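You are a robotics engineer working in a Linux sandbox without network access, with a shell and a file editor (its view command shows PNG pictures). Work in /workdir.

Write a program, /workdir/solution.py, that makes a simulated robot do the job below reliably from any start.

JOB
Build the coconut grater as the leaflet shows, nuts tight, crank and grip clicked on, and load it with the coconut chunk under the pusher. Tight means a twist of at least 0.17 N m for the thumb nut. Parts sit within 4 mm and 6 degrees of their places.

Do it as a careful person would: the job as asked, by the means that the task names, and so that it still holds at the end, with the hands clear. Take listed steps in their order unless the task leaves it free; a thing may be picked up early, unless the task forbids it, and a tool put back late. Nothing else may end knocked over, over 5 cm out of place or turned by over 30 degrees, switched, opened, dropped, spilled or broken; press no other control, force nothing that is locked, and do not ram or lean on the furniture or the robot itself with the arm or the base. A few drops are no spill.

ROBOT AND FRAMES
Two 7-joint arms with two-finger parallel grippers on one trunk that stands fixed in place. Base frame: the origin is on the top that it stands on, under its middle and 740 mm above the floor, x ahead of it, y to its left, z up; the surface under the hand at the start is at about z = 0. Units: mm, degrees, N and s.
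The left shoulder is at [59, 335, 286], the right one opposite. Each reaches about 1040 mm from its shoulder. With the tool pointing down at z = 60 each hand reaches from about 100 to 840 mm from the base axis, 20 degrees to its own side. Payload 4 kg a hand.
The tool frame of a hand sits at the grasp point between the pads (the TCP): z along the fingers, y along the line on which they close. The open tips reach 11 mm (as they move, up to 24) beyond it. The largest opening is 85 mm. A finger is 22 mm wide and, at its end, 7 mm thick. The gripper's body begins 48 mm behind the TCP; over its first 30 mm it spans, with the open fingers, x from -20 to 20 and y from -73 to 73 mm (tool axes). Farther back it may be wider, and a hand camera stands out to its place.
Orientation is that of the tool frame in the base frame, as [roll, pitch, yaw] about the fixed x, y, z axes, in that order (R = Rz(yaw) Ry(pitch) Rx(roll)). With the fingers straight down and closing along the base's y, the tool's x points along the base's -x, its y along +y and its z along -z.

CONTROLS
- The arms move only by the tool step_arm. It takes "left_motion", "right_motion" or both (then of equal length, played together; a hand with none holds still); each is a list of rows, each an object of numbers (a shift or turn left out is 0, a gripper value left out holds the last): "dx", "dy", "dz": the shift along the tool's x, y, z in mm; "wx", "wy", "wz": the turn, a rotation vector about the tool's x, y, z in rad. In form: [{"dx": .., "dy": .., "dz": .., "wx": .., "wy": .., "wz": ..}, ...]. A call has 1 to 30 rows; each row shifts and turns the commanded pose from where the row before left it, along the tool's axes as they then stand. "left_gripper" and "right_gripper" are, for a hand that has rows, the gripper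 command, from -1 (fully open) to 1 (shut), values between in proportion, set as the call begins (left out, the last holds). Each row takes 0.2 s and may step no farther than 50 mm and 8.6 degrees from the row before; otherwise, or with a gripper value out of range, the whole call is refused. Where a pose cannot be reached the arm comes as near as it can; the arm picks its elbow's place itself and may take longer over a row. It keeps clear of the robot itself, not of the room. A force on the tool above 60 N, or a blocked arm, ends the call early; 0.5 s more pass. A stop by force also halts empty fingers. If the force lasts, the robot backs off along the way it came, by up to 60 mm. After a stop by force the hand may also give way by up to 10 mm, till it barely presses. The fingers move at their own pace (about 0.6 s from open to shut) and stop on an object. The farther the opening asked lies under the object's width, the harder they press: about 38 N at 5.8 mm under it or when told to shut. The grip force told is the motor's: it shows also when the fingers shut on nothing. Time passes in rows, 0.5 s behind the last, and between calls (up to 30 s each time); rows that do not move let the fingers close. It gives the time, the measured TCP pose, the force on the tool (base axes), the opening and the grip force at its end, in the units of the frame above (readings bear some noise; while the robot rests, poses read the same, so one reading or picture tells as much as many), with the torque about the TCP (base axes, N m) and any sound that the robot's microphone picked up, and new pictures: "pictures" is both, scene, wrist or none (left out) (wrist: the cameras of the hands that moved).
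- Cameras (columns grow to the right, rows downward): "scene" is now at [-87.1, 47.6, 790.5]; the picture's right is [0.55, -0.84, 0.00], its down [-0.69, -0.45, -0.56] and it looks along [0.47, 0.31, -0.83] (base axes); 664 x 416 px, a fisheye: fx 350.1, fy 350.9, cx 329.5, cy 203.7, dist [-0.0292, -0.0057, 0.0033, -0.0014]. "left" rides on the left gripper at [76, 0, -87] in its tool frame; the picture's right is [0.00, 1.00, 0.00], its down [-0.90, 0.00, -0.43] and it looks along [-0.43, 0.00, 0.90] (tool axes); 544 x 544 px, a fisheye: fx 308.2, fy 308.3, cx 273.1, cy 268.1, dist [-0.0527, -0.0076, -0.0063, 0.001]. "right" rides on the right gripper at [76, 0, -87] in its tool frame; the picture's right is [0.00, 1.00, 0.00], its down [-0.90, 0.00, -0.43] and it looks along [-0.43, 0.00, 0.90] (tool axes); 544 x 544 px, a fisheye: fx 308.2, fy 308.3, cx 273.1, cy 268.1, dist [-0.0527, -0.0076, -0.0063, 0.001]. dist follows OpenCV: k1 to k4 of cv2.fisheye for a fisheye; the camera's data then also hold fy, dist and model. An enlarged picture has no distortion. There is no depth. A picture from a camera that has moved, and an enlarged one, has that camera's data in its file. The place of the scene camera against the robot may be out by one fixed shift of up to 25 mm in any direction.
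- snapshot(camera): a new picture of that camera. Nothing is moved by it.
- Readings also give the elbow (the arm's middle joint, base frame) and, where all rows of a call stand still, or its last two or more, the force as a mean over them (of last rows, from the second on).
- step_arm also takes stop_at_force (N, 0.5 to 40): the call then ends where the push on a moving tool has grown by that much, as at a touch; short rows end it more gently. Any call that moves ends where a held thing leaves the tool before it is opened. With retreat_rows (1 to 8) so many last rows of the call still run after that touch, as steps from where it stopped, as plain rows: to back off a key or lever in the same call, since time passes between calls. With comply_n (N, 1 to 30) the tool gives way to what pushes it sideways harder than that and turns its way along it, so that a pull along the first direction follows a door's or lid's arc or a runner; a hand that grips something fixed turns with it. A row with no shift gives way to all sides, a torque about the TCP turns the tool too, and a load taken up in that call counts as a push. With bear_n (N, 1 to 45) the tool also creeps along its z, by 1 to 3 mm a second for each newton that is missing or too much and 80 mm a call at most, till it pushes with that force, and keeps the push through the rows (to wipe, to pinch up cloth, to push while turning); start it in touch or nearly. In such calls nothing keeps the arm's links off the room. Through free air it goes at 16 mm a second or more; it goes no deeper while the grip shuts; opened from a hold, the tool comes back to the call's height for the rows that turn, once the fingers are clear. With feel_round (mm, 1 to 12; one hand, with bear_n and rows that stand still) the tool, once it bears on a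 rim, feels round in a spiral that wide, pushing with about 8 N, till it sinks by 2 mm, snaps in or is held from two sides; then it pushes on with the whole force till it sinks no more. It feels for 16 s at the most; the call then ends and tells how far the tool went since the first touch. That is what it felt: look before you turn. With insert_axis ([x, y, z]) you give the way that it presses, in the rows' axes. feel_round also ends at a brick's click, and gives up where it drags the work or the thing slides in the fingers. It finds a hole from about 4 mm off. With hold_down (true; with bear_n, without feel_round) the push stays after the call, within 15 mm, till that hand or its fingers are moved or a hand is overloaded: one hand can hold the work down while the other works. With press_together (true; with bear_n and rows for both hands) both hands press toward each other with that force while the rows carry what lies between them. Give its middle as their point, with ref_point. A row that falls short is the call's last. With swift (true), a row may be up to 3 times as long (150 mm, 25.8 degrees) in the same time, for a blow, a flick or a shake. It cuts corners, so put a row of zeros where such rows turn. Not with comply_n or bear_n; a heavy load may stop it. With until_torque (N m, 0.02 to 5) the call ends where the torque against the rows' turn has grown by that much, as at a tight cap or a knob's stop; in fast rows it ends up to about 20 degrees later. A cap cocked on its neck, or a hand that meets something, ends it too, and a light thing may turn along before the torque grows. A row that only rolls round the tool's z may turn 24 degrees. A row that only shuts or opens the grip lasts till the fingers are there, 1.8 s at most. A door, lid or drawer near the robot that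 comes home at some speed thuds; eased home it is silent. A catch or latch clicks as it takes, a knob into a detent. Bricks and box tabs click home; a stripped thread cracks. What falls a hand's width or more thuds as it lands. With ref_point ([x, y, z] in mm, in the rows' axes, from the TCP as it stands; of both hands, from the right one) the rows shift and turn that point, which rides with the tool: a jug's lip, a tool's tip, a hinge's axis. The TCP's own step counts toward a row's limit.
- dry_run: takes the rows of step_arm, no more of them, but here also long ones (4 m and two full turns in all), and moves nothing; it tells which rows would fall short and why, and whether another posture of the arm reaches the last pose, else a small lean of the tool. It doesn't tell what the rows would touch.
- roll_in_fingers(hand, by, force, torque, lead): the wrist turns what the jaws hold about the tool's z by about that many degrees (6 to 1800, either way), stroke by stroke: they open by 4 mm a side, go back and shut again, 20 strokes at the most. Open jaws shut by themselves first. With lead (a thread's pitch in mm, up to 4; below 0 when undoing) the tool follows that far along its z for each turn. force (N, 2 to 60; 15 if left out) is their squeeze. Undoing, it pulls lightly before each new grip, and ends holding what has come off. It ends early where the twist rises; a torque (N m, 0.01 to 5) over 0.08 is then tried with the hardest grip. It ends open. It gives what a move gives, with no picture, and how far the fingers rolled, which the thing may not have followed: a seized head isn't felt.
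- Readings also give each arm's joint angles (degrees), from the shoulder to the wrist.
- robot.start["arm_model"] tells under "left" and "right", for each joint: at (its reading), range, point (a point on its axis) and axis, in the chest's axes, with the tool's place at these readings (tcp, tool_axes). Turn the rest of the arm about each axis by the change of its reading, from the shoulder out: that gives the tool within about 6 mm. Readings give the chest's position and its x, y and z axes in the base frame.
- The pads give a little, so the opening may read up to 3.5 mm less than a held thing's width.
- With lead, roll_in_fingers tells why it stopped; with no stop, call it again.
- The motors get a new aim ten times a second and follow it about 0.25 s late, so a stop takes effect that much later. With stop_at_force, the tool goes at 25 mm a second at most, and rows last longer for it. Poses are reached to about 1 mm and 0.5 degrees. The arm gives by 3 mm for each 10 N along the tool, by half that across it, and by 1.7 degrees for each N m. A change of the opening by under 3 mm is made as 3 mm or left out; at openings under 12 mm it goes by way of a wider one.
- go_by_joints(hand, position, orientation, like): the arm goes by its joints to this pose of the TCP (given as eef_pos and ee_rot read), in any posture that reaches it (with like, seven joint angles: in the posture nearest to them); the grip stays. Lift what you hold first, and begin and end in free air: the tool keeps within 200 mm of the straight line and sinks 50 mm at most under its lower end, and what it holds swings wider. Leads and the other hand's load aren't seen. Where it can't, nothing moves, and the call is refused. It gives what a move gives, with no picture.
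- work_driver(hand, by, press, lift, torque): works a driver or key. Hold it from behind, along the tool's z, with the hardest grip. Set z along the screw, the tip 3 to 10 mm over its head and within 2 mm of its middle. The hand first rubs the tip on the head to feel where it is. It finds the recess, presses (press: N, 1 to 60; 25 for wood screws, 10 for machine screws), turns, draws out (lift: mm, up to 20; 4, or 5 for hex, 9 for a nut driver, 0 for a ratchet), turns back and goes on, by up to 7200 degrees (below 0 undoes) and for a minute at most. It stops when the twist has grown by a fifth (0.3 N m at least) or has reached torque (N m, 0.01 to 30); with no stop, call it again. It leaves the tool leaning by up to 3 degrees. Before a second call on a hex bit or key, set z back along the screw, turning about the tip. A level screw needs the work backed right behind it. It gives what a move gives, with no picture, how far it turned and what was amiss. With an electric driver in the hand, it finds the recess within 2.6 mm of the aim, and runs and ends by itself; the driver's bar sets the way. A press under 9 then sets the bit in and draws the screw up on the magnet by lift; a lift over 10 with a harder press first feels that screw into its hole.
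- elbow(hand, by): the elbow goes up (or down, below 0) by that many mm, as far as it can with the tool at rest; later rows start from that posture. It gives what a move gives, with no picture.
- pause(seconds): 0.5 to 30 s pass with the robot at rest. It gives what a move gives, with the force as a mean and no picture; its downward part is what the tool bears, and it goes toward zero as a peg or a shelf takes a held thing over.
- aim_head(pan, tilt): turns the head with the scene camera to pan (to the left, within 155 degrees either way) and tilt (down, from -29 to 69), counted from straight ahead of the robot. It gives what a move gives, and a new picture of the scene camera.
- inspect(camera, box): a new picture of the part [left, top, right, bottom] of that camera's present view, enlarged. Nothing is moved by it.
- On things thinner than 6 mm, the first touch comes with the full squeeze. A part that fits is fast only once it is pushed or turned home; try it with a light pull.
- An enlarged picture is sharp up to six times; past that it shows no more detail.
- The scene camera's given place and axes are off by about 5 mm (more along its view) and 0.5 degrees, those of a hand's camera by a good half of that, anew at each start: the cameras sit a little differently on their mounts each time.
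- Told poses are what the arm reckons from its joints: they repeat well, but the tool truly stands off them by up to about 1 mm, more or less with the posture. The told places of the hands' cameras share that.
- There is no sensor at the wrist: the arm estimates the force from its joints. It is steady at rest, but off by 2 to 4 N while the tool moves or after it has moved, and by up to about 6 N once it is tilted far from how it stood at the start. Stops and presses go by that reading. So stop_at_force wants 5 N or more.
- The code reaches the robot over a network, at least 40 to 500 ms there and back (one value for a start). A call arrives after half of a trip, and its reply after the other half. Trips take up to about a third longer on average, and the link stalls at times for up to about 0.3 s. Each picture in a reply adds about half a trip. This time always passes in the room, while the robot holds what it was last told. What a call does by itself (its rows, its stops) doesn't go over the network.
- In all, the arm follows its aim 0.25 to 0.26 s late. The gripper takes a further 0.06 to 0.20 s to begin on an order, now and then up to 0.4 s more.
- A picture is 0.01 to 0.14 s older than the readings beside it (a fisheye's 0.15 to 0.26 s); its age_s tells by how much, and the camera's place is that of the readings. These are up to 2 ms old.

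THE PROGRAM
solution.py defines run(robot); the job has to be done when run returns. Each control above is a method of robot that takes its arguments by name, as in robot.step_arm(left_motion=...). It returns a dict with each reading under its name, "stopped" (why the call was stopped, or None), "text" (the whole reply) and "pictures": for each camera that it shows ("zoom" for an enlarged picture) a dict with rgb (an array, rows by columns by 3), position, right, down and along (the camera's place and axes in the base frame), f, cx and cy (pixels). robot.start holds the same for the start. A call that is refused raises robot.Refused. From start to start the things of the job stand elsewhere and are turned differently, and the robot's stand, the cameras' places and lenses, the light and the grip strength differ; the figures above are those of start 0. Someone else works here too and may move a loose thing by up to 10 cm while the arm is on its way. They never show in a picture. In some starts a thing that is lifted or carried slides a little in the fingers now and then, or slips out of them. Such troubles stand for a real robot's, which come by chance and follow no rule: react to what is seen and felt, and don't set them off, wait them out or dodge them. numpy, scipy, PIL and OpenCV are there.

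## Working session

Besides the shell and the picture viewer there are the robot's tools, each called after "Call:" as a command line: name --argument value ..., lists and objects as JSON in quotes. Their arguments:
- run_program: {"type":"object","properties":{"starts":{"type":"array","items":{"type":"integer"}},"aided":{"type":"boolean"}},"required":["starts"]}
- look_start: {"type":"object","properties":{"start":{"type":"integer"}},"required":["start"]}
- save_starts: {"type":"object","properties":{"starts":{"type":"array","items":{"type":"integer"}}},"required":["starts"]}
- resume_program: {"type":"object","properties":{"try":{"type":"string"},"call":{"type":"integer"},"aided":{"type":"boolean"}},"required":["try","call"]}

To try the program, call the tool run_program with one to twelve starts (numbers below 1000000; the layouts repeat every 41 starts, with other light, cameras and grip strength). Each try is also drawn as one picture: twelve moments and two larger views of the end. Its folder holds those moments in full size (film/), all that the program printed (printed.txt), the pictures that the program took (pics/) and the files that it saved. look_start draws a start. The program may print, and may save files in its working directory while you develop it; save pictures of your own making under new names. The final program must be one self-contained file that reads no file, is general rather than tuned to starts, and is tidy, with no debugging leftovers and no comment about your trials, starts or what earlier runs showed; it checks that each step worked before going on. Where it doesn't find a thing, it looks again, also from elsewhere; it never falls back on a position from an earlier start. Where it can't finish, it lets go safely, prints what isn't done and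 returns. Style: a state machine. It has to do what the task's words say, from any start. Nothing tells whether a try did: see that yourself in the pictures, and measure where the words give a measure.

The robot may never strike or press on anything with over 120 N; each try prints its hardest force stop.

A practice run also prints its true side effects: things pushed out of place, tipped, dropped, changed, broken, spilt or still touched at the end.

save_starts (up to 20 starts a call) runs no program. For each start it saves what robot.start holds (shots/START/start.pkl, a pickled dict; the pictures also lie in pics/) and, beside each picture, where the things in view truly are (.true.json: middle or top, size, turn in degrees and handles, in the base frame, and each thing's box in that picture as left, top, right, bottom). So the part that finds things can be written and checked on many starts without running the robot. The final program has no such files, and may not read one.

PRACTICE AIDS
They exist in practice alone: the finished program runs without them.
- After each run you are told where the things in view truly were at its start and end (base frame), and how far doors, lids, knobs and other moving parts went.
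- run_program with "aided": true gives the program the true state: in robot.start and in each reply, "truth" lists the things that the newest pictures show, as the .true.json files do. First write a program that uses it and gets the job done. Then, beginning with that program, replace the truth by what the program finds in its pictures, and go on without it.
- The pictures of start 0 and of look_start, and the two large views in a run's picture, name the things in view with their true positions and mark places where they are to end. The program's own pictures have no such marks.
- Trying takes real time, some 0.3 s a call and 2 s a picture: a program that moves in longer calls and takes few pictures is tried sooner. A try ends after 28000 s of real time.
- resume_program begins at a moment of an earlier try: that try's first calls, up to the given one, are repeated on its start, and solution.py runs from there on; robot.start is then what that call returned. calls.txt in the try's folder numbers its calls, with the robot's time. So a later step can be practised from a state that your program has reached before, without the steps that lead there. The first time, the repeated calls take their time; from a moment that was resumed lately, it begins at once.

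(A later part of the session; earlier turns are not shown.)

View /workdir/pics/a.jpg

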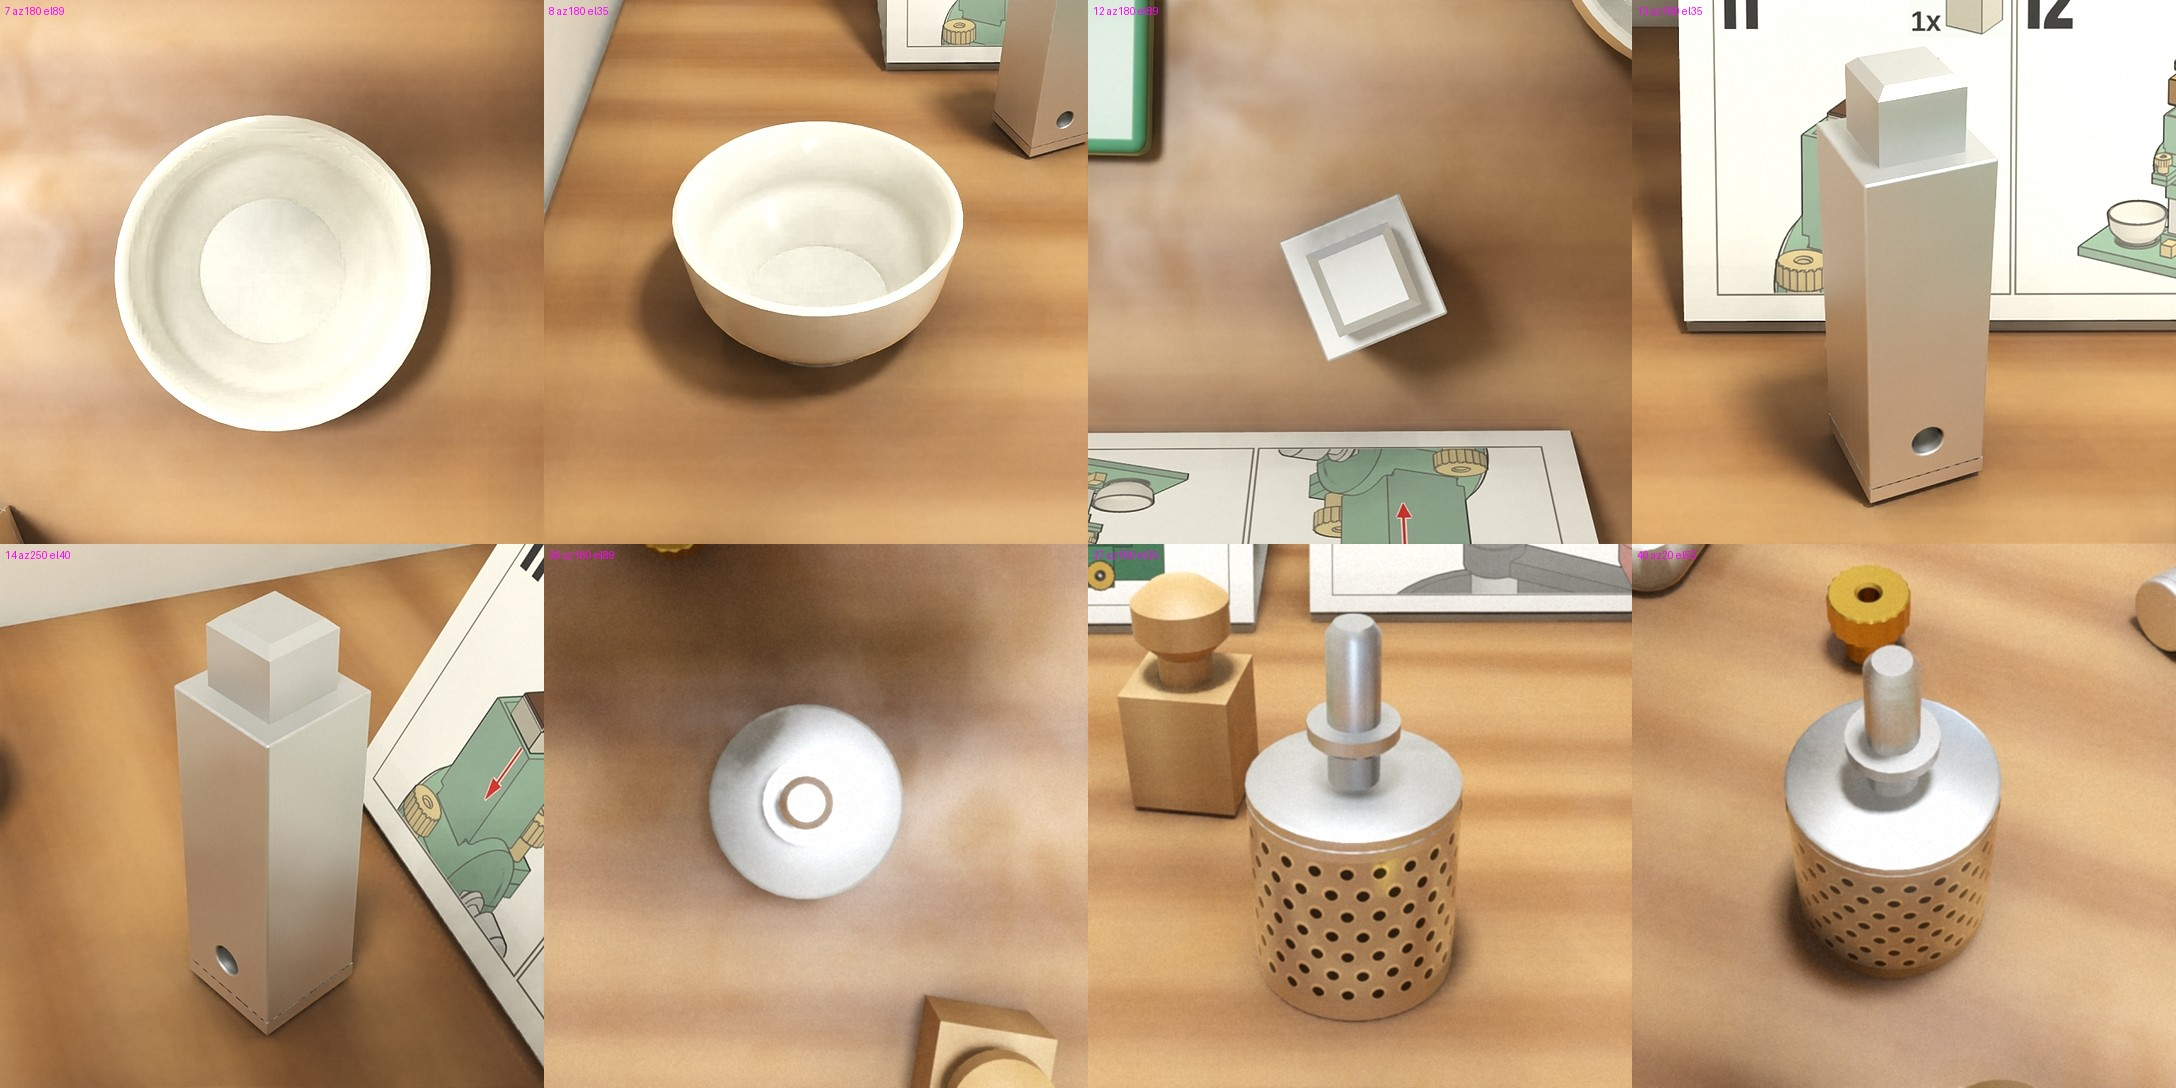

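View /workdir/pics/b.jpg

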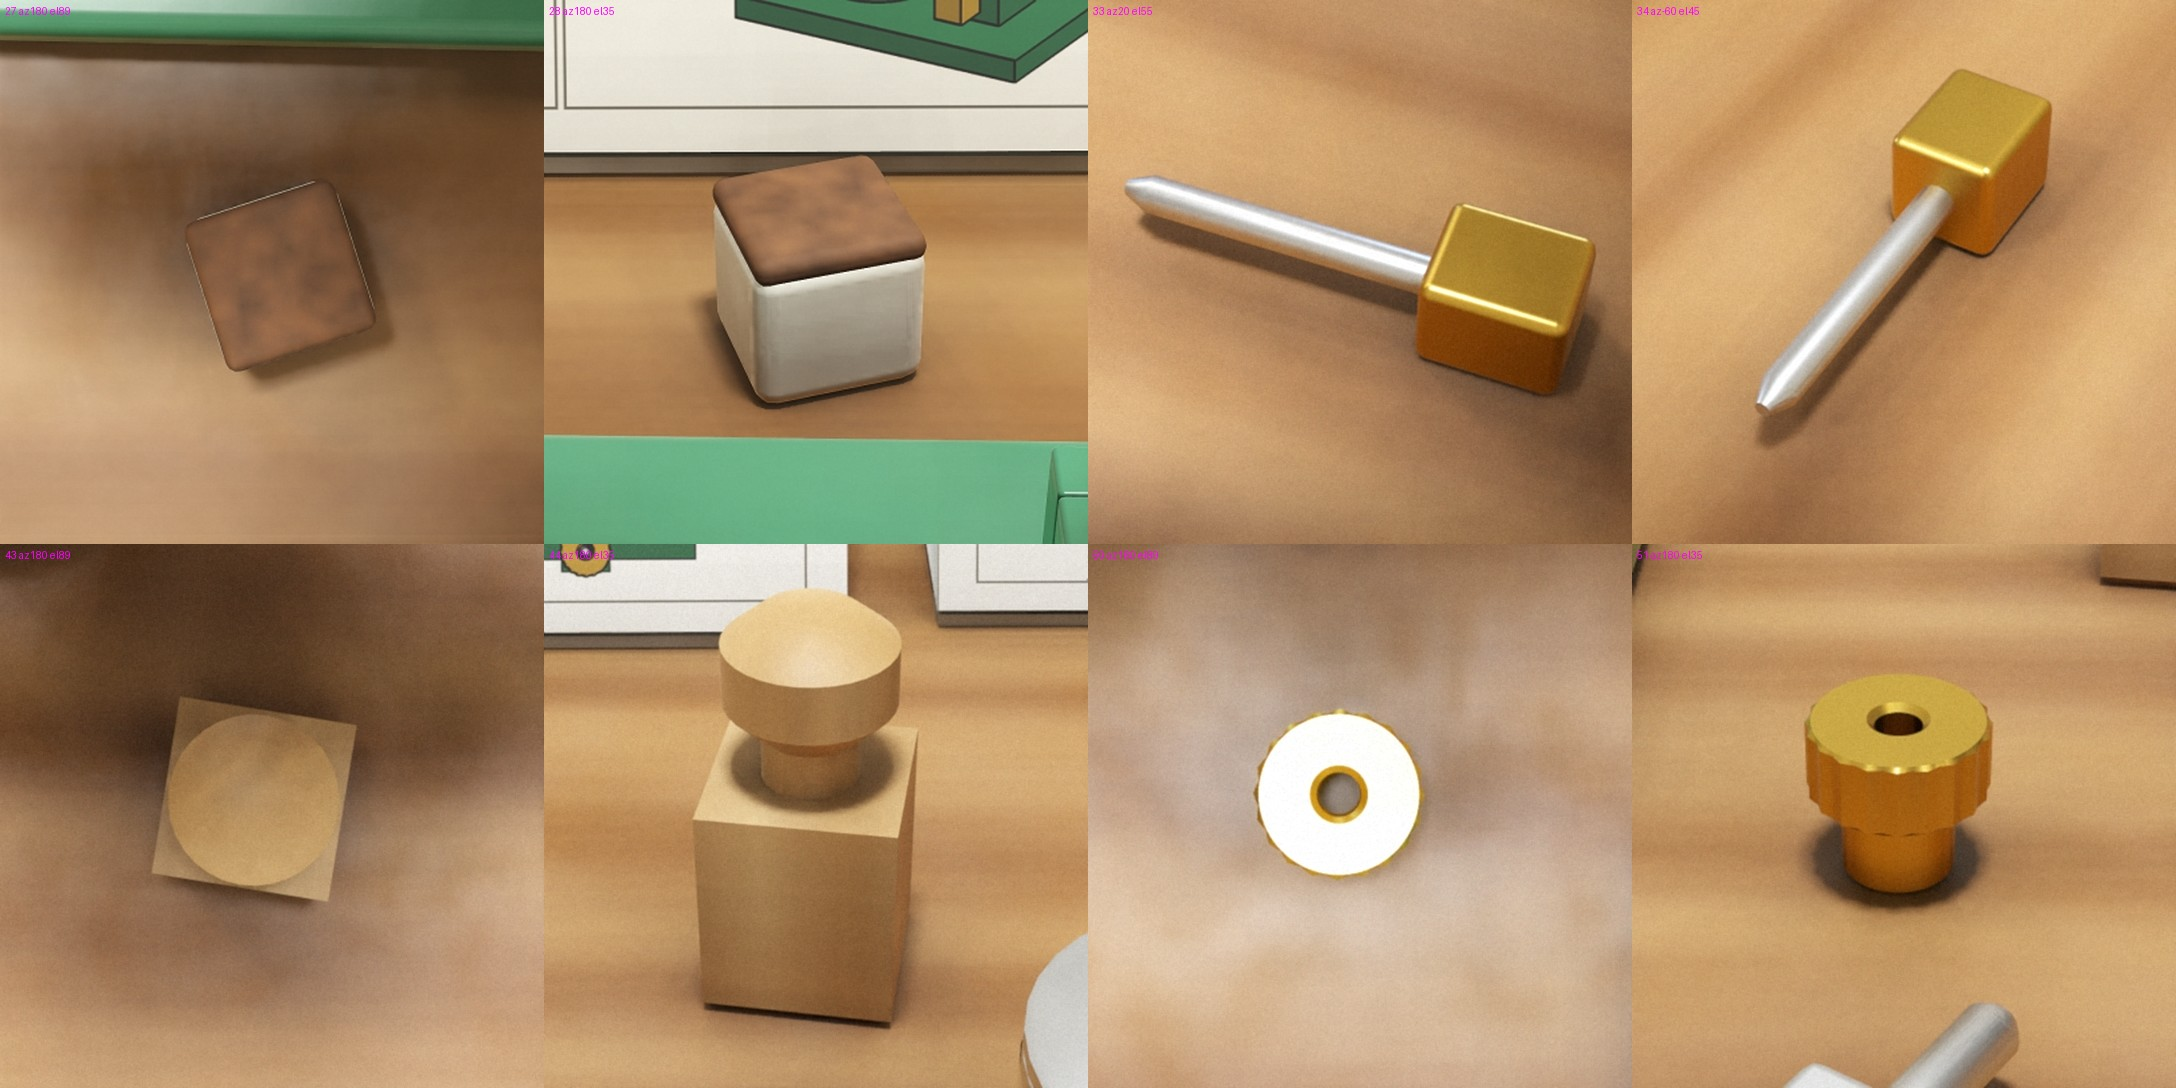

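View /workdir/pics/c.jpg

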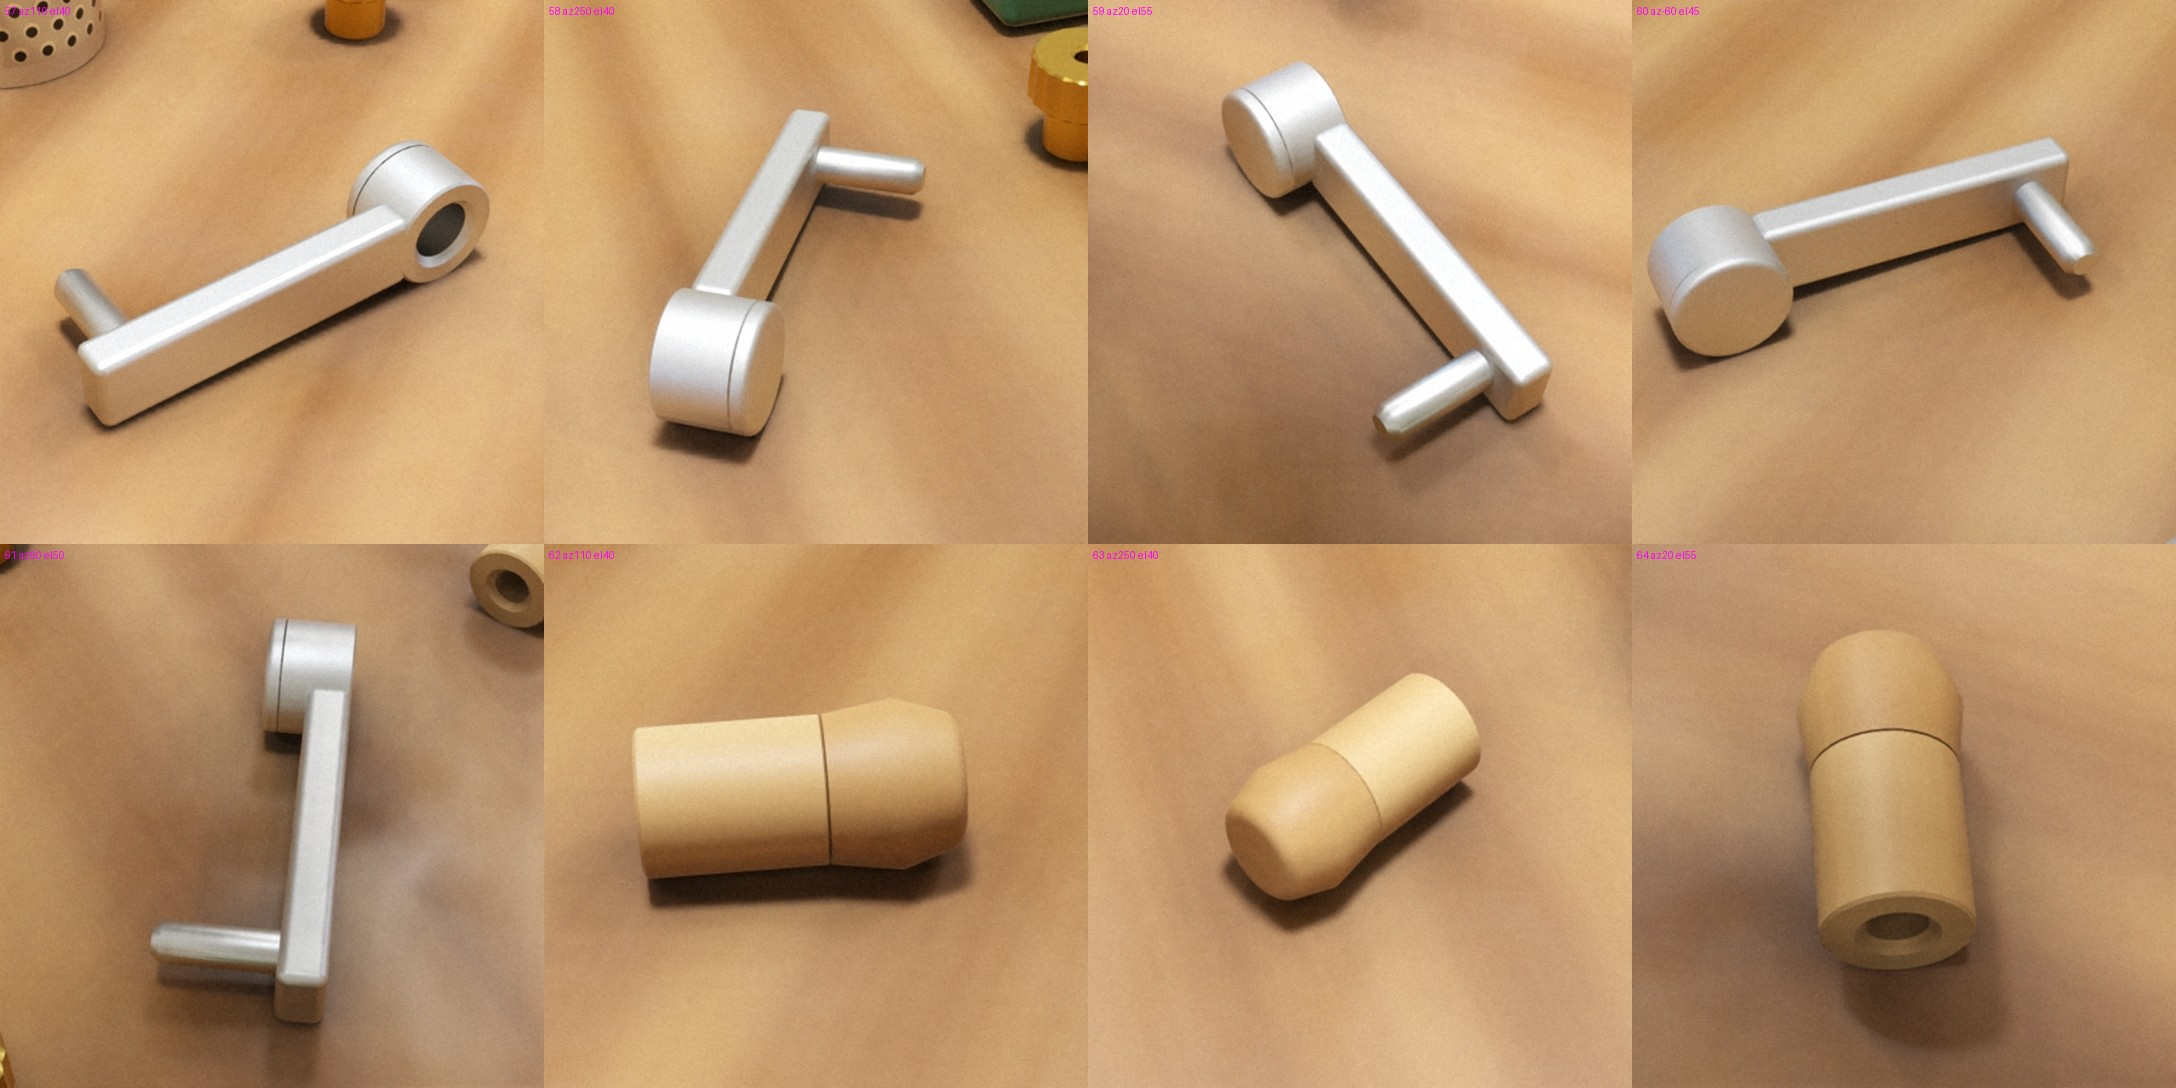

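```bash
mkdir -p /workdir/src; cd /workdir; cat > src/a_geom.py <<'EOF'
import math
from dataclasses import dataclass, field

import cv2
import numpy as np
from scipy.spatial import ConvexHull
from scipy.spatial.transform import Rotation

# ----------------------------------------------------------------------------
# Poses are 4 x 4 matrices; lengths are in mm, angles in degrees.
# ----------------------------------------------------------------------------

X, Y, Z = np.eye(3)


def unit(v):
    v = np.asarray(v, float)
    return v / np.maximum(np.linalg.norm(v, axis=-1, keepdims=True), 1e-12)


def pose(position=(0, 0, 0), rotation=None):
    T = np.eye(4)
    T[:3, 3] = position
    if rotation is not None:
        T[:3, :3] = rotation
    return T


def shift(x=0.0, y=0.0, z=0.0):
    return pose((x, y, z))


def turn(axis, degrees):
    return pose(rotation=Rotation.from_rotvec(unit(axis) * math.radians(degrees)).as_matrix())


def inverse(T):
    return pose(-T[:3, :3].T @ T[:3, 3], T[:3, :3].T)


def apply(T, points):
    return np.asarray(points, float) @ T[:3, :3].T + T[:3, 3]


def moved(T, offset):
    return pose(T[:3, 3] + offset, T[:3, :3])


def from_twist(twist):
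    return pose(twist[:3], Rotation.from_rotvec(twist[3:]).as_matrix())


def to_twist(T):
    return np.concatenate([T[:3, 3], Rotation.from_matrix(T[:3, :3]).as_rotvec()])


def gap(A, B):
    """Distance and angle between two poses."""
    twist = to_twist(inverse(A) @ B)
    return np.linalg.norm(twist[:3]), math.degrees(np.linalg.norm(twist[3:]))


def angle_between(a, b):
    return math.degrees(math.acos(np.clip(unit(a) @ unit(b), -1, 1)))


def heading(v):
    return math.degrees(math.atan2(v[1], v[0]))


def wrap(degrees):
    return (degrees + 180) % 360 - 180


def swing(a, b):
    """The least turn that takes direction a to direction b."""
    return turn(np.cross(a, b) + 1e-9 * X, angle_between(a, b))


def tool_pose(position, fingers, camera_side):
    """A tool pose from the way its fingers point and the side that its camera is on."""
    z = unit(fingers)
    x = unit(np.asarray(camera_side, float) - z * (z @ camera_side))
    return pose(position, np.column_stack([x, np.cross(z, x), z]))


def level(degrees):
    return np.array([math.cos(math.radians(degrees)), math.sin(math.radians(degrees)), 0.0])


EOF
cat > src/b_shapes.py <<'EOF'
# ----------------------------------------------------------------------------
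# Shapes: triangle meshes with the edges that a camera can see.
# ----------------------------------------------------------------------------

@dataclass
class Piece:
    vertices: np.ndarray
    faces: np.ndarray
    lines: list = field(default_factory=list)

    def placed(self, T):
        lines = [(apply(T, a), apply(T, b), T[:3, :3] @ n) for a, b, n in self.lines]
        return Piece(apply(T, self.vertices), self.faces, lines)


def loft(rings):
    """A closed skin over rings of equally many points."""
    rings = np.array(rings, float)
    count, size = rings.shape[:2]
    i, j = np.mgrid[:count - 1, :size].reshape(2, -1)
    a, b = i * size + j, i * size + (j + 1) % size
    faces = np.concatenate([np.stack([a, b, b + size], 1), np.stack([a, b + size, a + size], 1)])
    vertices = rings.reshape(-1, 3)
    same = np.linalg.norm(vertices[:, None] - vertices, axis=2).__lt__(1e-6).argmax(1)
    faces = same[faces]
    faces = faces[(faces != np.roll(faces, 1, 1)).all(1)]
    return Piece(vertices, faces if np.linalg.det(vertices[faces]).sum() > 0 else faces[:, ::-1])


def lathe(profile, sides=32):
    """Turns (radius, z) points about z; with four sides the radius is half the square's width."""
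    t = (np.arange(sides) + 0.5) * 2 * np.pi / sides
    scale = math.sqrt(2) if sides == 4 else 1.0
    return loft([np.stack([r * scale * np.cos(t), r * scale * np.sin(t), np.full(sides, z)], 1)
                 for r, z in profile])


def block(low, high, rounding=0.0):
    middle, half = np.add(high, low) / 2, np.subtract(high, low) / 2
    if not rounding:
        cube = lathe([(0, -1), (1, -1), (1, 1), (0, 1)], 4)
        return Piece(middle + cube.vertices * half, cube.faces)
    ball = unit([(i, j, k) for i in range(5) for j in range(5) for k in range(5) if i + j + k == 4])
    signs = np.array([(i, j, k) for i in (-1, 1) for j in (-1, 1) for k in (-1, 1)])
    pattern = (signs[:, None] * (3 + ball)).reshape(-1, 3)
    hull = ConvexHull(pattern)
    faces = hull.simplices.copy()
    inward = np.linalg.det(pattern[faces]) < 0
    faces[inward] = faces[inward, ::-1]
    core = half - rounding
    lines = []
    for corner in signs:
        for axis in np.eye(3)[corner > 0]:
            normal = unit(corner * (1 - axis))
            lines.append((middle + corner * core + rounding * normal,
                          middle + (corner - 2 * axis) * core + rounding * normal, normal))
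    return Piece(middle + (signs[:, None] * (core + rounding * ball)).reshape(-1, 3), faces, lines)


def arch(inner, outer, x0, x1):
    """A wall between two (y, z) outlines, from x0 to x1."""
    rings = [np.array([(x0, *a), (x1, *a), (x1, *b), (x0, *b)]) for a, b in zip(inner, outer)]
    return loft([np.tile(rings[0].mean(0), (4, 1)), *rings, np.tile(rings[-1].mean(0), (4, 1))])


def mark(centre, normal, radius):
    """A circle drawn on a surface: the rim of a hole."""
    T = pose(centre) @ swing(Z, normal)
    points = apply(T, [radius * level(a) for a in range(0, 361, 20)])
    lines = [(a, b, unit(normal)) for a, b in zip(points, points[1:])]
    return Piece(np.zeros((0, 3)), np.zeros((0, 3), int), lines)


def unhidden(points, eye, triangles):
    """Tells which points no triangle hides from the eye."""
    seen = np.ones(len(points), bool)
    if not len(points) or not len(triangles):
        return seen
    a, b, c = (triangles - eye).transpose(1, 0, 2)
    volume = np.einsum('ij,ij->i', a, np.cross(b, c))
    a, b, c, volume = (v[volume < 0] for v in (a, b, c, volume))
    rays = points - eye
    rays = (rays * (1 - 0.6 / np.linalg.norm(rays, axis=1, keepdims=True))).astype(np.float32)
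    sides = [rays @ (np.cross(p, q) / volume[:, None]).T.astype(np.float32) for p, q in ((a, b), (b, c), (c, a))]
    inside = (sides[0] >= 0) & (sides[1] >= 0) & (sides[2] >= 0) & (sides[0] + sides[1] + sides[2] > 1)
    return ~inside.any(1)


class Shape:
    CREASE = math.cos(math.radians(32))

    def __init__(self, pieces):
        ends, normals, marked = [], [], []
        for piece in pieces:
            v, f = piece.vertices, piece.faces
            face_normals = unit(np.cross(v[f[:, 1]] - v[f[:, 0]], v[f[:, 2]] - v[f[:, 0]]))
            sides = {}
            for face, n in zip(f.tolist(), face_normals):
                for k in range(3):
                    sides.setdefault(tuple(sorted((face[k], face[k - 1]))), []).append(n)
            for (i, j), n in sides.items():
                ends.append((v[i], v[j]))
                normals.append((n[0], n[-1]))
                marked.append(False)
            for a, b, n in piece.lines:
                ends.append((a, b))
                normals.append((n, n))
                marked.append(True)
        self.ends, self.normals, self.marked = np.array(ends), np.array(normals), np.array(marked)
        self.bend = np.einsum('ij,ij->i', self.normals[:, 0], self.normals[:, 1])
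        self.lengths = np.linalg.norm(self.ends[:, 1] - self.ends[:, 0], axis=1)
        self.triangles = np.concatenate([p.vertices[p.faces] for p in pieces])
        self.corners = np.unique(self.triangles.reshape(-1, 3).round(2), axis=0)
        self.low, self.high = self.corners.min(0), self.corners.max(0)
        self.middle = (self.low + self.high) / 2
        self.radius = np.linalg.norm(self.corners - self.middle, axis=1).max()

    def outline(self, eye, count):
        """About count points on the edges seen from the eye: points, directions, on the silhouette."""
        facing = np.einsum('ikj,ij->ik', self.normals, unit(eye - self.ends.mean(1)))
        front = facing > 0
        silhouette = (front[:, 0] != front[:, 1]) & (self.bend < 0.9999)
        inner = front.all(1) & ((self.bend < self.CREASE) | (self.marked & (facing[:, 0] > 0.3)))
        edges = np.flatnonzero(silhouette | inner)
        run = np.cumsum(self.lengths[edges])
        along = (np.arange(count) + 0.5) * run[-1] / count
        k = np.searchsorted(run, along)
        edges = edges[k]
        t = (run[k] - along) / self.lengths[edges]
        a, b = self.ends[edges, 0], self.ends[edges, 1]
        points = a + t[:, None] * (b - a)
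        seen = unhidden(points, eye, self.triangles)
        self.last_samples = edges[seen], t[seen]
        return points[seen], unit(b - a)[seen], silhouette[edges][seen]


EOF
cat > src/d_view.py <<'EOF'
# ----------------------------------------------------------------------------
# Pictures, and the fitting of shapes to the edges in them.
# ----------------------------------------------------------------------------

class View:
    """A picture with its camera; mount is the correction of the camera's told pose."""

    def __init__(self, picture, mount=None):
        axes = np.column_stack([picture['right'], picture['down'], picture['along']])
        self.told = pose(picture['position'], Rotation.from_matrix(axes).as_matrix())
        self.pose = self.told if mount is None else self.told @ mount
        self.focal = np.array([picture['f'], picture.get('fy', picture['f'])], float)
        self.centre = np.array([picture['cx'], picture['cy']], float)
        self.dist = picture.get('dist') if picture.get('model') == 'fisheye' else None
        self.rgb = np.ascontiguousarray(picture['rgb'][..., :3])
        self.size = np.array(self.rgb.shape[1::-1])
        self.screens = np.zeros((0, 3, 3))
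        self._smooth = {}

    @property
    def eye(self):
        return self.pose[:3, 3]

    def project(self, points):
        p = (np.asarray(points, float) - self.eye) @ self.pose[:3, :3]
        if self.dist is None:
            return p[..., :2] / np.maximum(p[..., 2:], 1e-3) * self.focal + self.centre
        r = np.maximum(np.linalg.norm(p[..., :2], axis=-1, keepdims=True), 1e-9)
        t = np.arctan2(r, p[..., 2:])
        bent = t * (1 + sum(k * t ** (2 * i + 2) for i, k in enumerate(self.dist)))
        return p[..., :2] / r * bent * self.focal + self.centre

    def on_plane(self, pixels, height):
        """Where pixels of an enlarged picture meet a level plane."""
        flat = (np.asarray(pixels, float) - self.centre) / self.focal
        rays = np.concatenate([flat, np.ones_like(flat[..., :1])], -1) @ self.pose[:3, :3].T
        return self.eye + rays * (height - self.eye[2]) / np.minimum(rays[..., 2:], -1e-3)

    def shows(self, pixels, margin=2):
        return ((pixels >= margin) & (pixels <= self.size - 1 - margin)).all(-1)

    def scale(self, point):
        """Pixels to the mm at that point."""
        return self.focal[0] / max((point - self.eye) @ self.pose[:3, 2], 20.0)

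    def smooth(self, sigma):
        """The blurred picture, as brightness and two colour differences."""
        if sigma not in self._smooth:
            tone = np.log(cv2.GaussianBlur(self.rgb.astype(np.float32), (0, 0), sigma) + 25)
            mix = np.array([[0.3, 0.45, 0.25], [1.2, -1.2, 0], [0.4, 0.4, -0.8]], np.float32)
            self._smooth[sigma] = tone @ (100 * mix.T)
        return self._smooth[sigma]

    def sample(self, pixels, sigma):
        grid = pixels.reshape(len(pixels), -1, 2).astype(np.float32)
        values = cv2.remap(self.smooth(sigma), grid, None, cv2.INTER_LINEAR, borderMode=cv2.BORDER_REPLICATE)
        return values.reshape(*pixels.shape[:-1], 3)


@dataclass
class Match:
    """Edge points of a shape and the picture edges found beside them."""
    points: np.ndarray
    normals: np.ndarray
    targets: np.ndarray
    weights: np.ndarray
    silhouette: np.ndarray
    scale: float

    def errors(self, view, T):
        """Distances in mm from the projected points to their edges."""
        return ((view.project(apply(T, self.points)) - self.targets) * self.normals).sum(1) / self.scale


def match_edges(view, shape, T, reach, count=420):
    """Looks for picture edges within reach (mm) of the shape's edges at pose T."""
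    points, directions, silhouette = shape.outline(apply(inverse(T), view.eye), count)
    world = apply(T, points)
    pixels = view.project(world)
    tangents = view.project(apply(T, points + 0.5 * directions)) - pixels
    scale = view.scale(apply(T, shape.middle))
    keep = view.shows(pixels, 4) & (np.linalg.norm(tangents, axis=1) > 0.1 * scale)
    keep[keep] = unhidden(world[keep], view.eye, view.screens)
    shape.last_keep = keep
    points, pixels, tangents, silhouette = points[keep], pixels[keep], unit(tangents[keep]), silhouette[keep]
    normals = tangents[:, ::-1] * (1, -1)
    if not len(points):
        return Match(points, normals, pixels, np.zeros(0), silhouette, scale)
    span = max(reach * scale, 2.0)
    stride = 0.5 if span < 8 else 1.0
    sigma = 0.9 if span < 12 else 1.6
    offsets = np.arange(-math.ceil(span / stride) - 2, math.ceil(span / stride) + 3) * stride
    grid = (pixels[:, None, None] + offsets[:, None, None] * normals[:, None, None]
            + np.array([-2.0, 0.0, 2.0])[:, None] * sigma * tangents[:, None, None])
    profile = view.sample(grid, sigma).mean(2)
    slope = np.linalg.norm(profile[:, 2:] - profile[:, :-2], axis=2) * sigma / stride
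    before, here, after = slope[:, :-2], slope[:, 1:-1], slope[:, 2:]
    offsets = offsets[2:-2]
    contrast = np.clip((here - 1.5) / 4.0, 0, 1) * (here >= before) * (here > after)
    merit = contrast * here ** 0.3 * np.exp(-1.5 * (offsets / span) ** 2)
    rows, best = np.arange(len(points)), merit.argmax(1)
    a, b, c = before[rows, best], here[rows, best], after[rows, best]
    found = offsets[best] + stride * np.clip(0.5 * (a - c) / np.minimum(a - 2 * b + c, -1e-6), -0.5, 0.5)
    return Match(points, normals, pixels + found[:, None] * normals, contrast[rows, best], silhouette, scale)


EOF
cat > dev/dims.py <<'EOF'
import sys,pickle,json,os
for f in ('a_geom','b_shapes','d_view'): exec(open(f'/workdir/src/{f}.py').read())
from PIL import Image
AX=turn(Y,90)  # z->x
def halfc(r,z,s,n=17): 
    t=np.linspace(0,np.pi,n); return np.stack([r*np.cos(t),z+s*r*np.sin(t)],1)
def notch(w,d,z,s):
    a=[(w,z+s*d*i/4) for i in range(4)]+[(w-2*w*i/8,z+s*d) for i in range(9)]+[(-w,z+s*d*(3-i)/4) for i in range(4)]
    return np.array(a)
def base(d):
    return [block((-d['L'],-d['W'],0),(d['L'],d['W'],d['h']),d['r']),
      lathe([(d['si'],d['h']),(d['so'],d['h']),(d['so'],d['H']),(d['si'],d['H']),(d['si'],d['h'])],4).placed(shift(d['sx'])),
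      lathe([(d['ri'],d['h']),(d['ro'],d['h']),(d['ro'],d['rh']),(d['ri'],d['rh']),(d['ri'],d['h'])]).placed(shift(d['rx'])),
      mark((d['sx'],d['so'],d['hz']),Y,d['hr']),mark((d['sx'],-d['so'],d['hz']),-Y,d['hr'])]
def bowl(d):
    return [lathe([(0,0),(d['f'],0),(d['f'],d['fz']),(d['r1'],15),(d['r2'],27),(d['R'],d['H']),(d['Ri'],d['H']),(d['r2']-3,27),(d['r1']-3,16),(d['b'],d['bz']),(0,d['bz'])],40)]
def post(d):
    return [lathe([(0,0),(d['w']-1.5,0),(d['w'],d['c0']),(d['w'],d['h']),(d['t'],d['h']),(d['t'],d['h2']),(d['t2'],d['H']),(0,d['H'])],4),mark((0,d['w'],d['hz']),Y,d['hr']),mark((0,-d['w'],d['hz']),-Y,d['hr'])]
def cradle(d):
    z=d['z']; P=[arch(halfc(d['ri'],z,-1),halfc(d['ro'],z,-1),d['x0'],d['x1']),arch(notch(d['nw'],d['nd'],z,-1),halfc(d['ro'],z,-1),d['x1'],d['x2']),
       lathe([(0,0),(d['s'],0),(d['s'],d['sh']),(0,d['sh'])],4).placed(shift(d['sx']))]
    for s in (1,-1):
        ys=sorted((s*(d['ro']-3),s*d['el']))
        P+=[block((-d['ew'],ys[0],d['e0']),(d['ew'],ys[1],d['e1']),0.8),lathe([(0,d['e1']),(d['sr'],d['e1']),(d['sr'],d['H']-1),(d['sr2'],d['H']),(0,d['H'])],16).placed(shift(0,s*d['sy']))]
    return P
def hood(d):
    P=[arch(halfc(d['ri'],0,1),halfc(d['ro'],0,1),d['x0'],d['x1']),arch(notch(d['nw'],d['nd'],0,1),halfc(d['ro'],0,1),d['x1'],d['x2']),
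       lathe([(d['ci'],24),(d['co'],24),(d['co'],d['H']),(d['ci'],d['H']),(d['ci'],24)],4).placed(shift(d['cx']))]
    for s in (1,-1):
        ys=sorted((s*(d['ro']-3),s*d['el']))
        P+=[block((-d['ew'],ys[0],d['e0']),(d['ew'],ys[1],d['e1']),0.8),mark((0,s*d['sy'],d['e1']),Z,d['hr'])]
    return P
def chunk(d): return [block((-d['w'],-d['w'],0),(d['w'],d['w'],d['h']),d['r'])]
def pin(d): return [block((-d['w'],-d['hl'],-d['w']),(d['w'],0,d['w']),d['rr']),lathe([(0,0),(d['r'],0),(d['r'],d['l1']),(d['r2'],d['l']),(0,d['l'])],24).placed(turn(X,-90))]
def drum(d): return [lathe([(0,0),(d['R'],0),(d['R'],d['h']),(d['r'],d['h']),(d['r'],d['c0']),(d['cr'],d['c0']),(d['cr'],d['c1']),(d['r'],d['c1']),(d['r'],d['h2']),(d['r2'],d['H']),(0,d['H'])])]
def pusher(d): return [block((-d['w'],-d['w'],0),(d['w'],d['w'],d['h'])),lathe([(0,d['h']),(d['n'],d['h']),(d['n'],d['nz']),(d['k'],d['k0']),(d['k'],d['k1']),(d['t'],d['H']),(0,d['H'])])]
def nut(d): return [lathe([(d['b'],0),(d['n'],0),(d['n'],d['z']),(d['R'],d['z']),(d['R'],d['H']),(d['c'],d['H']),(d['b'],d['cz']),(d['b'],0)])]
def crank(d): return [lathe([(0,12),(d['b'],12),(d['b'],d['cz']),(d['c'],0),(d['R'],0),(d['R'],d['h']-1.2),(d['R']-1.2,d['h']),(0,d['h'])]),block((8,-d['w'],d['a0']),(d['L'],d['w'],d['a1']),1.2),lathe([(0,d['a1']),(d['r'],d['a1']),(d['r'],d['h2']),(d['r2'],d['H']),(0,d['H'])],24).placed(shift(d['px']))]
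def grip(d): return [lathe([(0,20),(d['b'],20),(d['b'],d['cz']),(d['c'],0),(d['r']-0.5,0),(d['r'],0.5),(d['r'],d['s']),(d['R'],d['z1']),(d['t'],d['H']-0.8),(d['t']-1.2,d['H']),(0,d['H'])])]
D=dict(base=dict(L=95,W=60,h=16,r=3,si=15,so=23,H=46,sx=40,ri=29,ro=32,rh=19,rx=-35,hz=31,hr=4),
 bowl=dict(f=26,fz=5,r1=35,r2=41,R=43,H=43,Ri=40,b=22,bz=7),
 post=dict(w=14,c0=2,h=85,t=9,h2=99,t2=7,H=101,hz=14,hr=4),
 cradle=dict(z=52,ri=26,ro=32,x0=-28,x1=22,x2=28,nw=6,nd=6,s=16,sh=21,sx=0,el=66,ew=13,e0=44,e1=51,sr=3,sr2=2,H=70,sy=55),
 hood=dict(ri=26,ro=32,x0=-28,x1=22,x2=28,nw=6,nd=6,ci=17,co=21,H=78,cx=0,el=66,ew=13,e0=0.5,e1=7,sy=55,hr=4),
 chunk=dict(w=12,h=24,r=2), pin=dict(w=9,hl=20,rr=1.5,r=3,l1=46,r2=1,l=51),
 drum=dict(R=25,h=54,r=5.5,c0=64,cr=10,c1=68,h2=90,r2=4,H=92),
 pusher=dict(w=16,h=42,n=7,nz=51,k=13,k0=55,k1=64,t=5,H=69),
 nut=dict(b=3.2,n=7.5,z=13,R=12,H=24,c=4,cz=23),
 crank=dict(b=6,cz=1.5,c=7.5,R=12,h=18,w=8,a0=1,a1=9,L=78,r=4,h2=30,r2=3,H=32,px=70),
 grip=dict(b=4,cz=1.5,c=5.5,r=10.5,s=26,R=12,z1=35,t=9,H=45))
def at(c,yaw): return pose(c)@turn(Z,yaw)
Ts=dict(base=at((435,199,0),-91),bowl=at((437,444,0),0),post=at((529,353,0),112),cradle=at((295,297,0),20),hood=at((261,448,0),123),chunk=at((531,202,0),-72),
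 pin=at((160,156,9),180)@shift(0,-15.5),drum=at((388,-48,0),0),pusher=at((465,2,0),171),nut=at((367,57,0),0),
 crank=at((289,26,11),54)@turn(X,-90)@turn(Z,2)@shift(-33,0,-16),grip=at((188,-9,11),24)@turn(X,90)@shift(0,0,-22.5))
L=pickle.load(open('/workdir/runs/005_start0/views.pkl','rb'))
for v in L: v['key']=v['name'].split()[-1]
mounts=dict(left=np.eye(4),right=np.eye(4))
def overlay(view,shape,T,m=None,up=1):
    im=cv2.resize(view.rgb,None,fx=up,fy=up,interpolation=cv2.INTER_CUBIC)
    p,_,s=shape.outline(apply(inverse(T),view.eye),900)
    for u in (view.project(apply(T,p))+0.5)*up-0.5:
        if 0<=u[0]<im.shape[1]-1 and 0<=u[1]<im.shape[0]-1: im[int(round(u[1])),int(round(u[0]))]=(0,0,255)
    return im[::-1,::-1]
def sheet(ids,fn,cols=4):
    ims=[overlay(View(L[i]['zoom'],mounts[L[i]['h']])if 'D' not in L[i] else View(L[i]['zoom'],mounts[L[i]['h']]@L[i]['D']),Shape(globals()[L[i]['key']](D[L[i]['key']])),Ts[L[i]['key']]) for i in ids]
    while len(ims)%cols: ims.append(ims[0]*0)
    Image.fromarray(np.vstack([np.hstack(ims[i:i+cols]) for i in range(0,len(ims),cols)])).save(fn)
if __name__=='__main__':
    sheet([1,8,13,19,24,28,33,37,44,51,59,62],'/workdir/pics/a.png')
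EOF
python3 dev/dims.py
```

```text
(no output)
```

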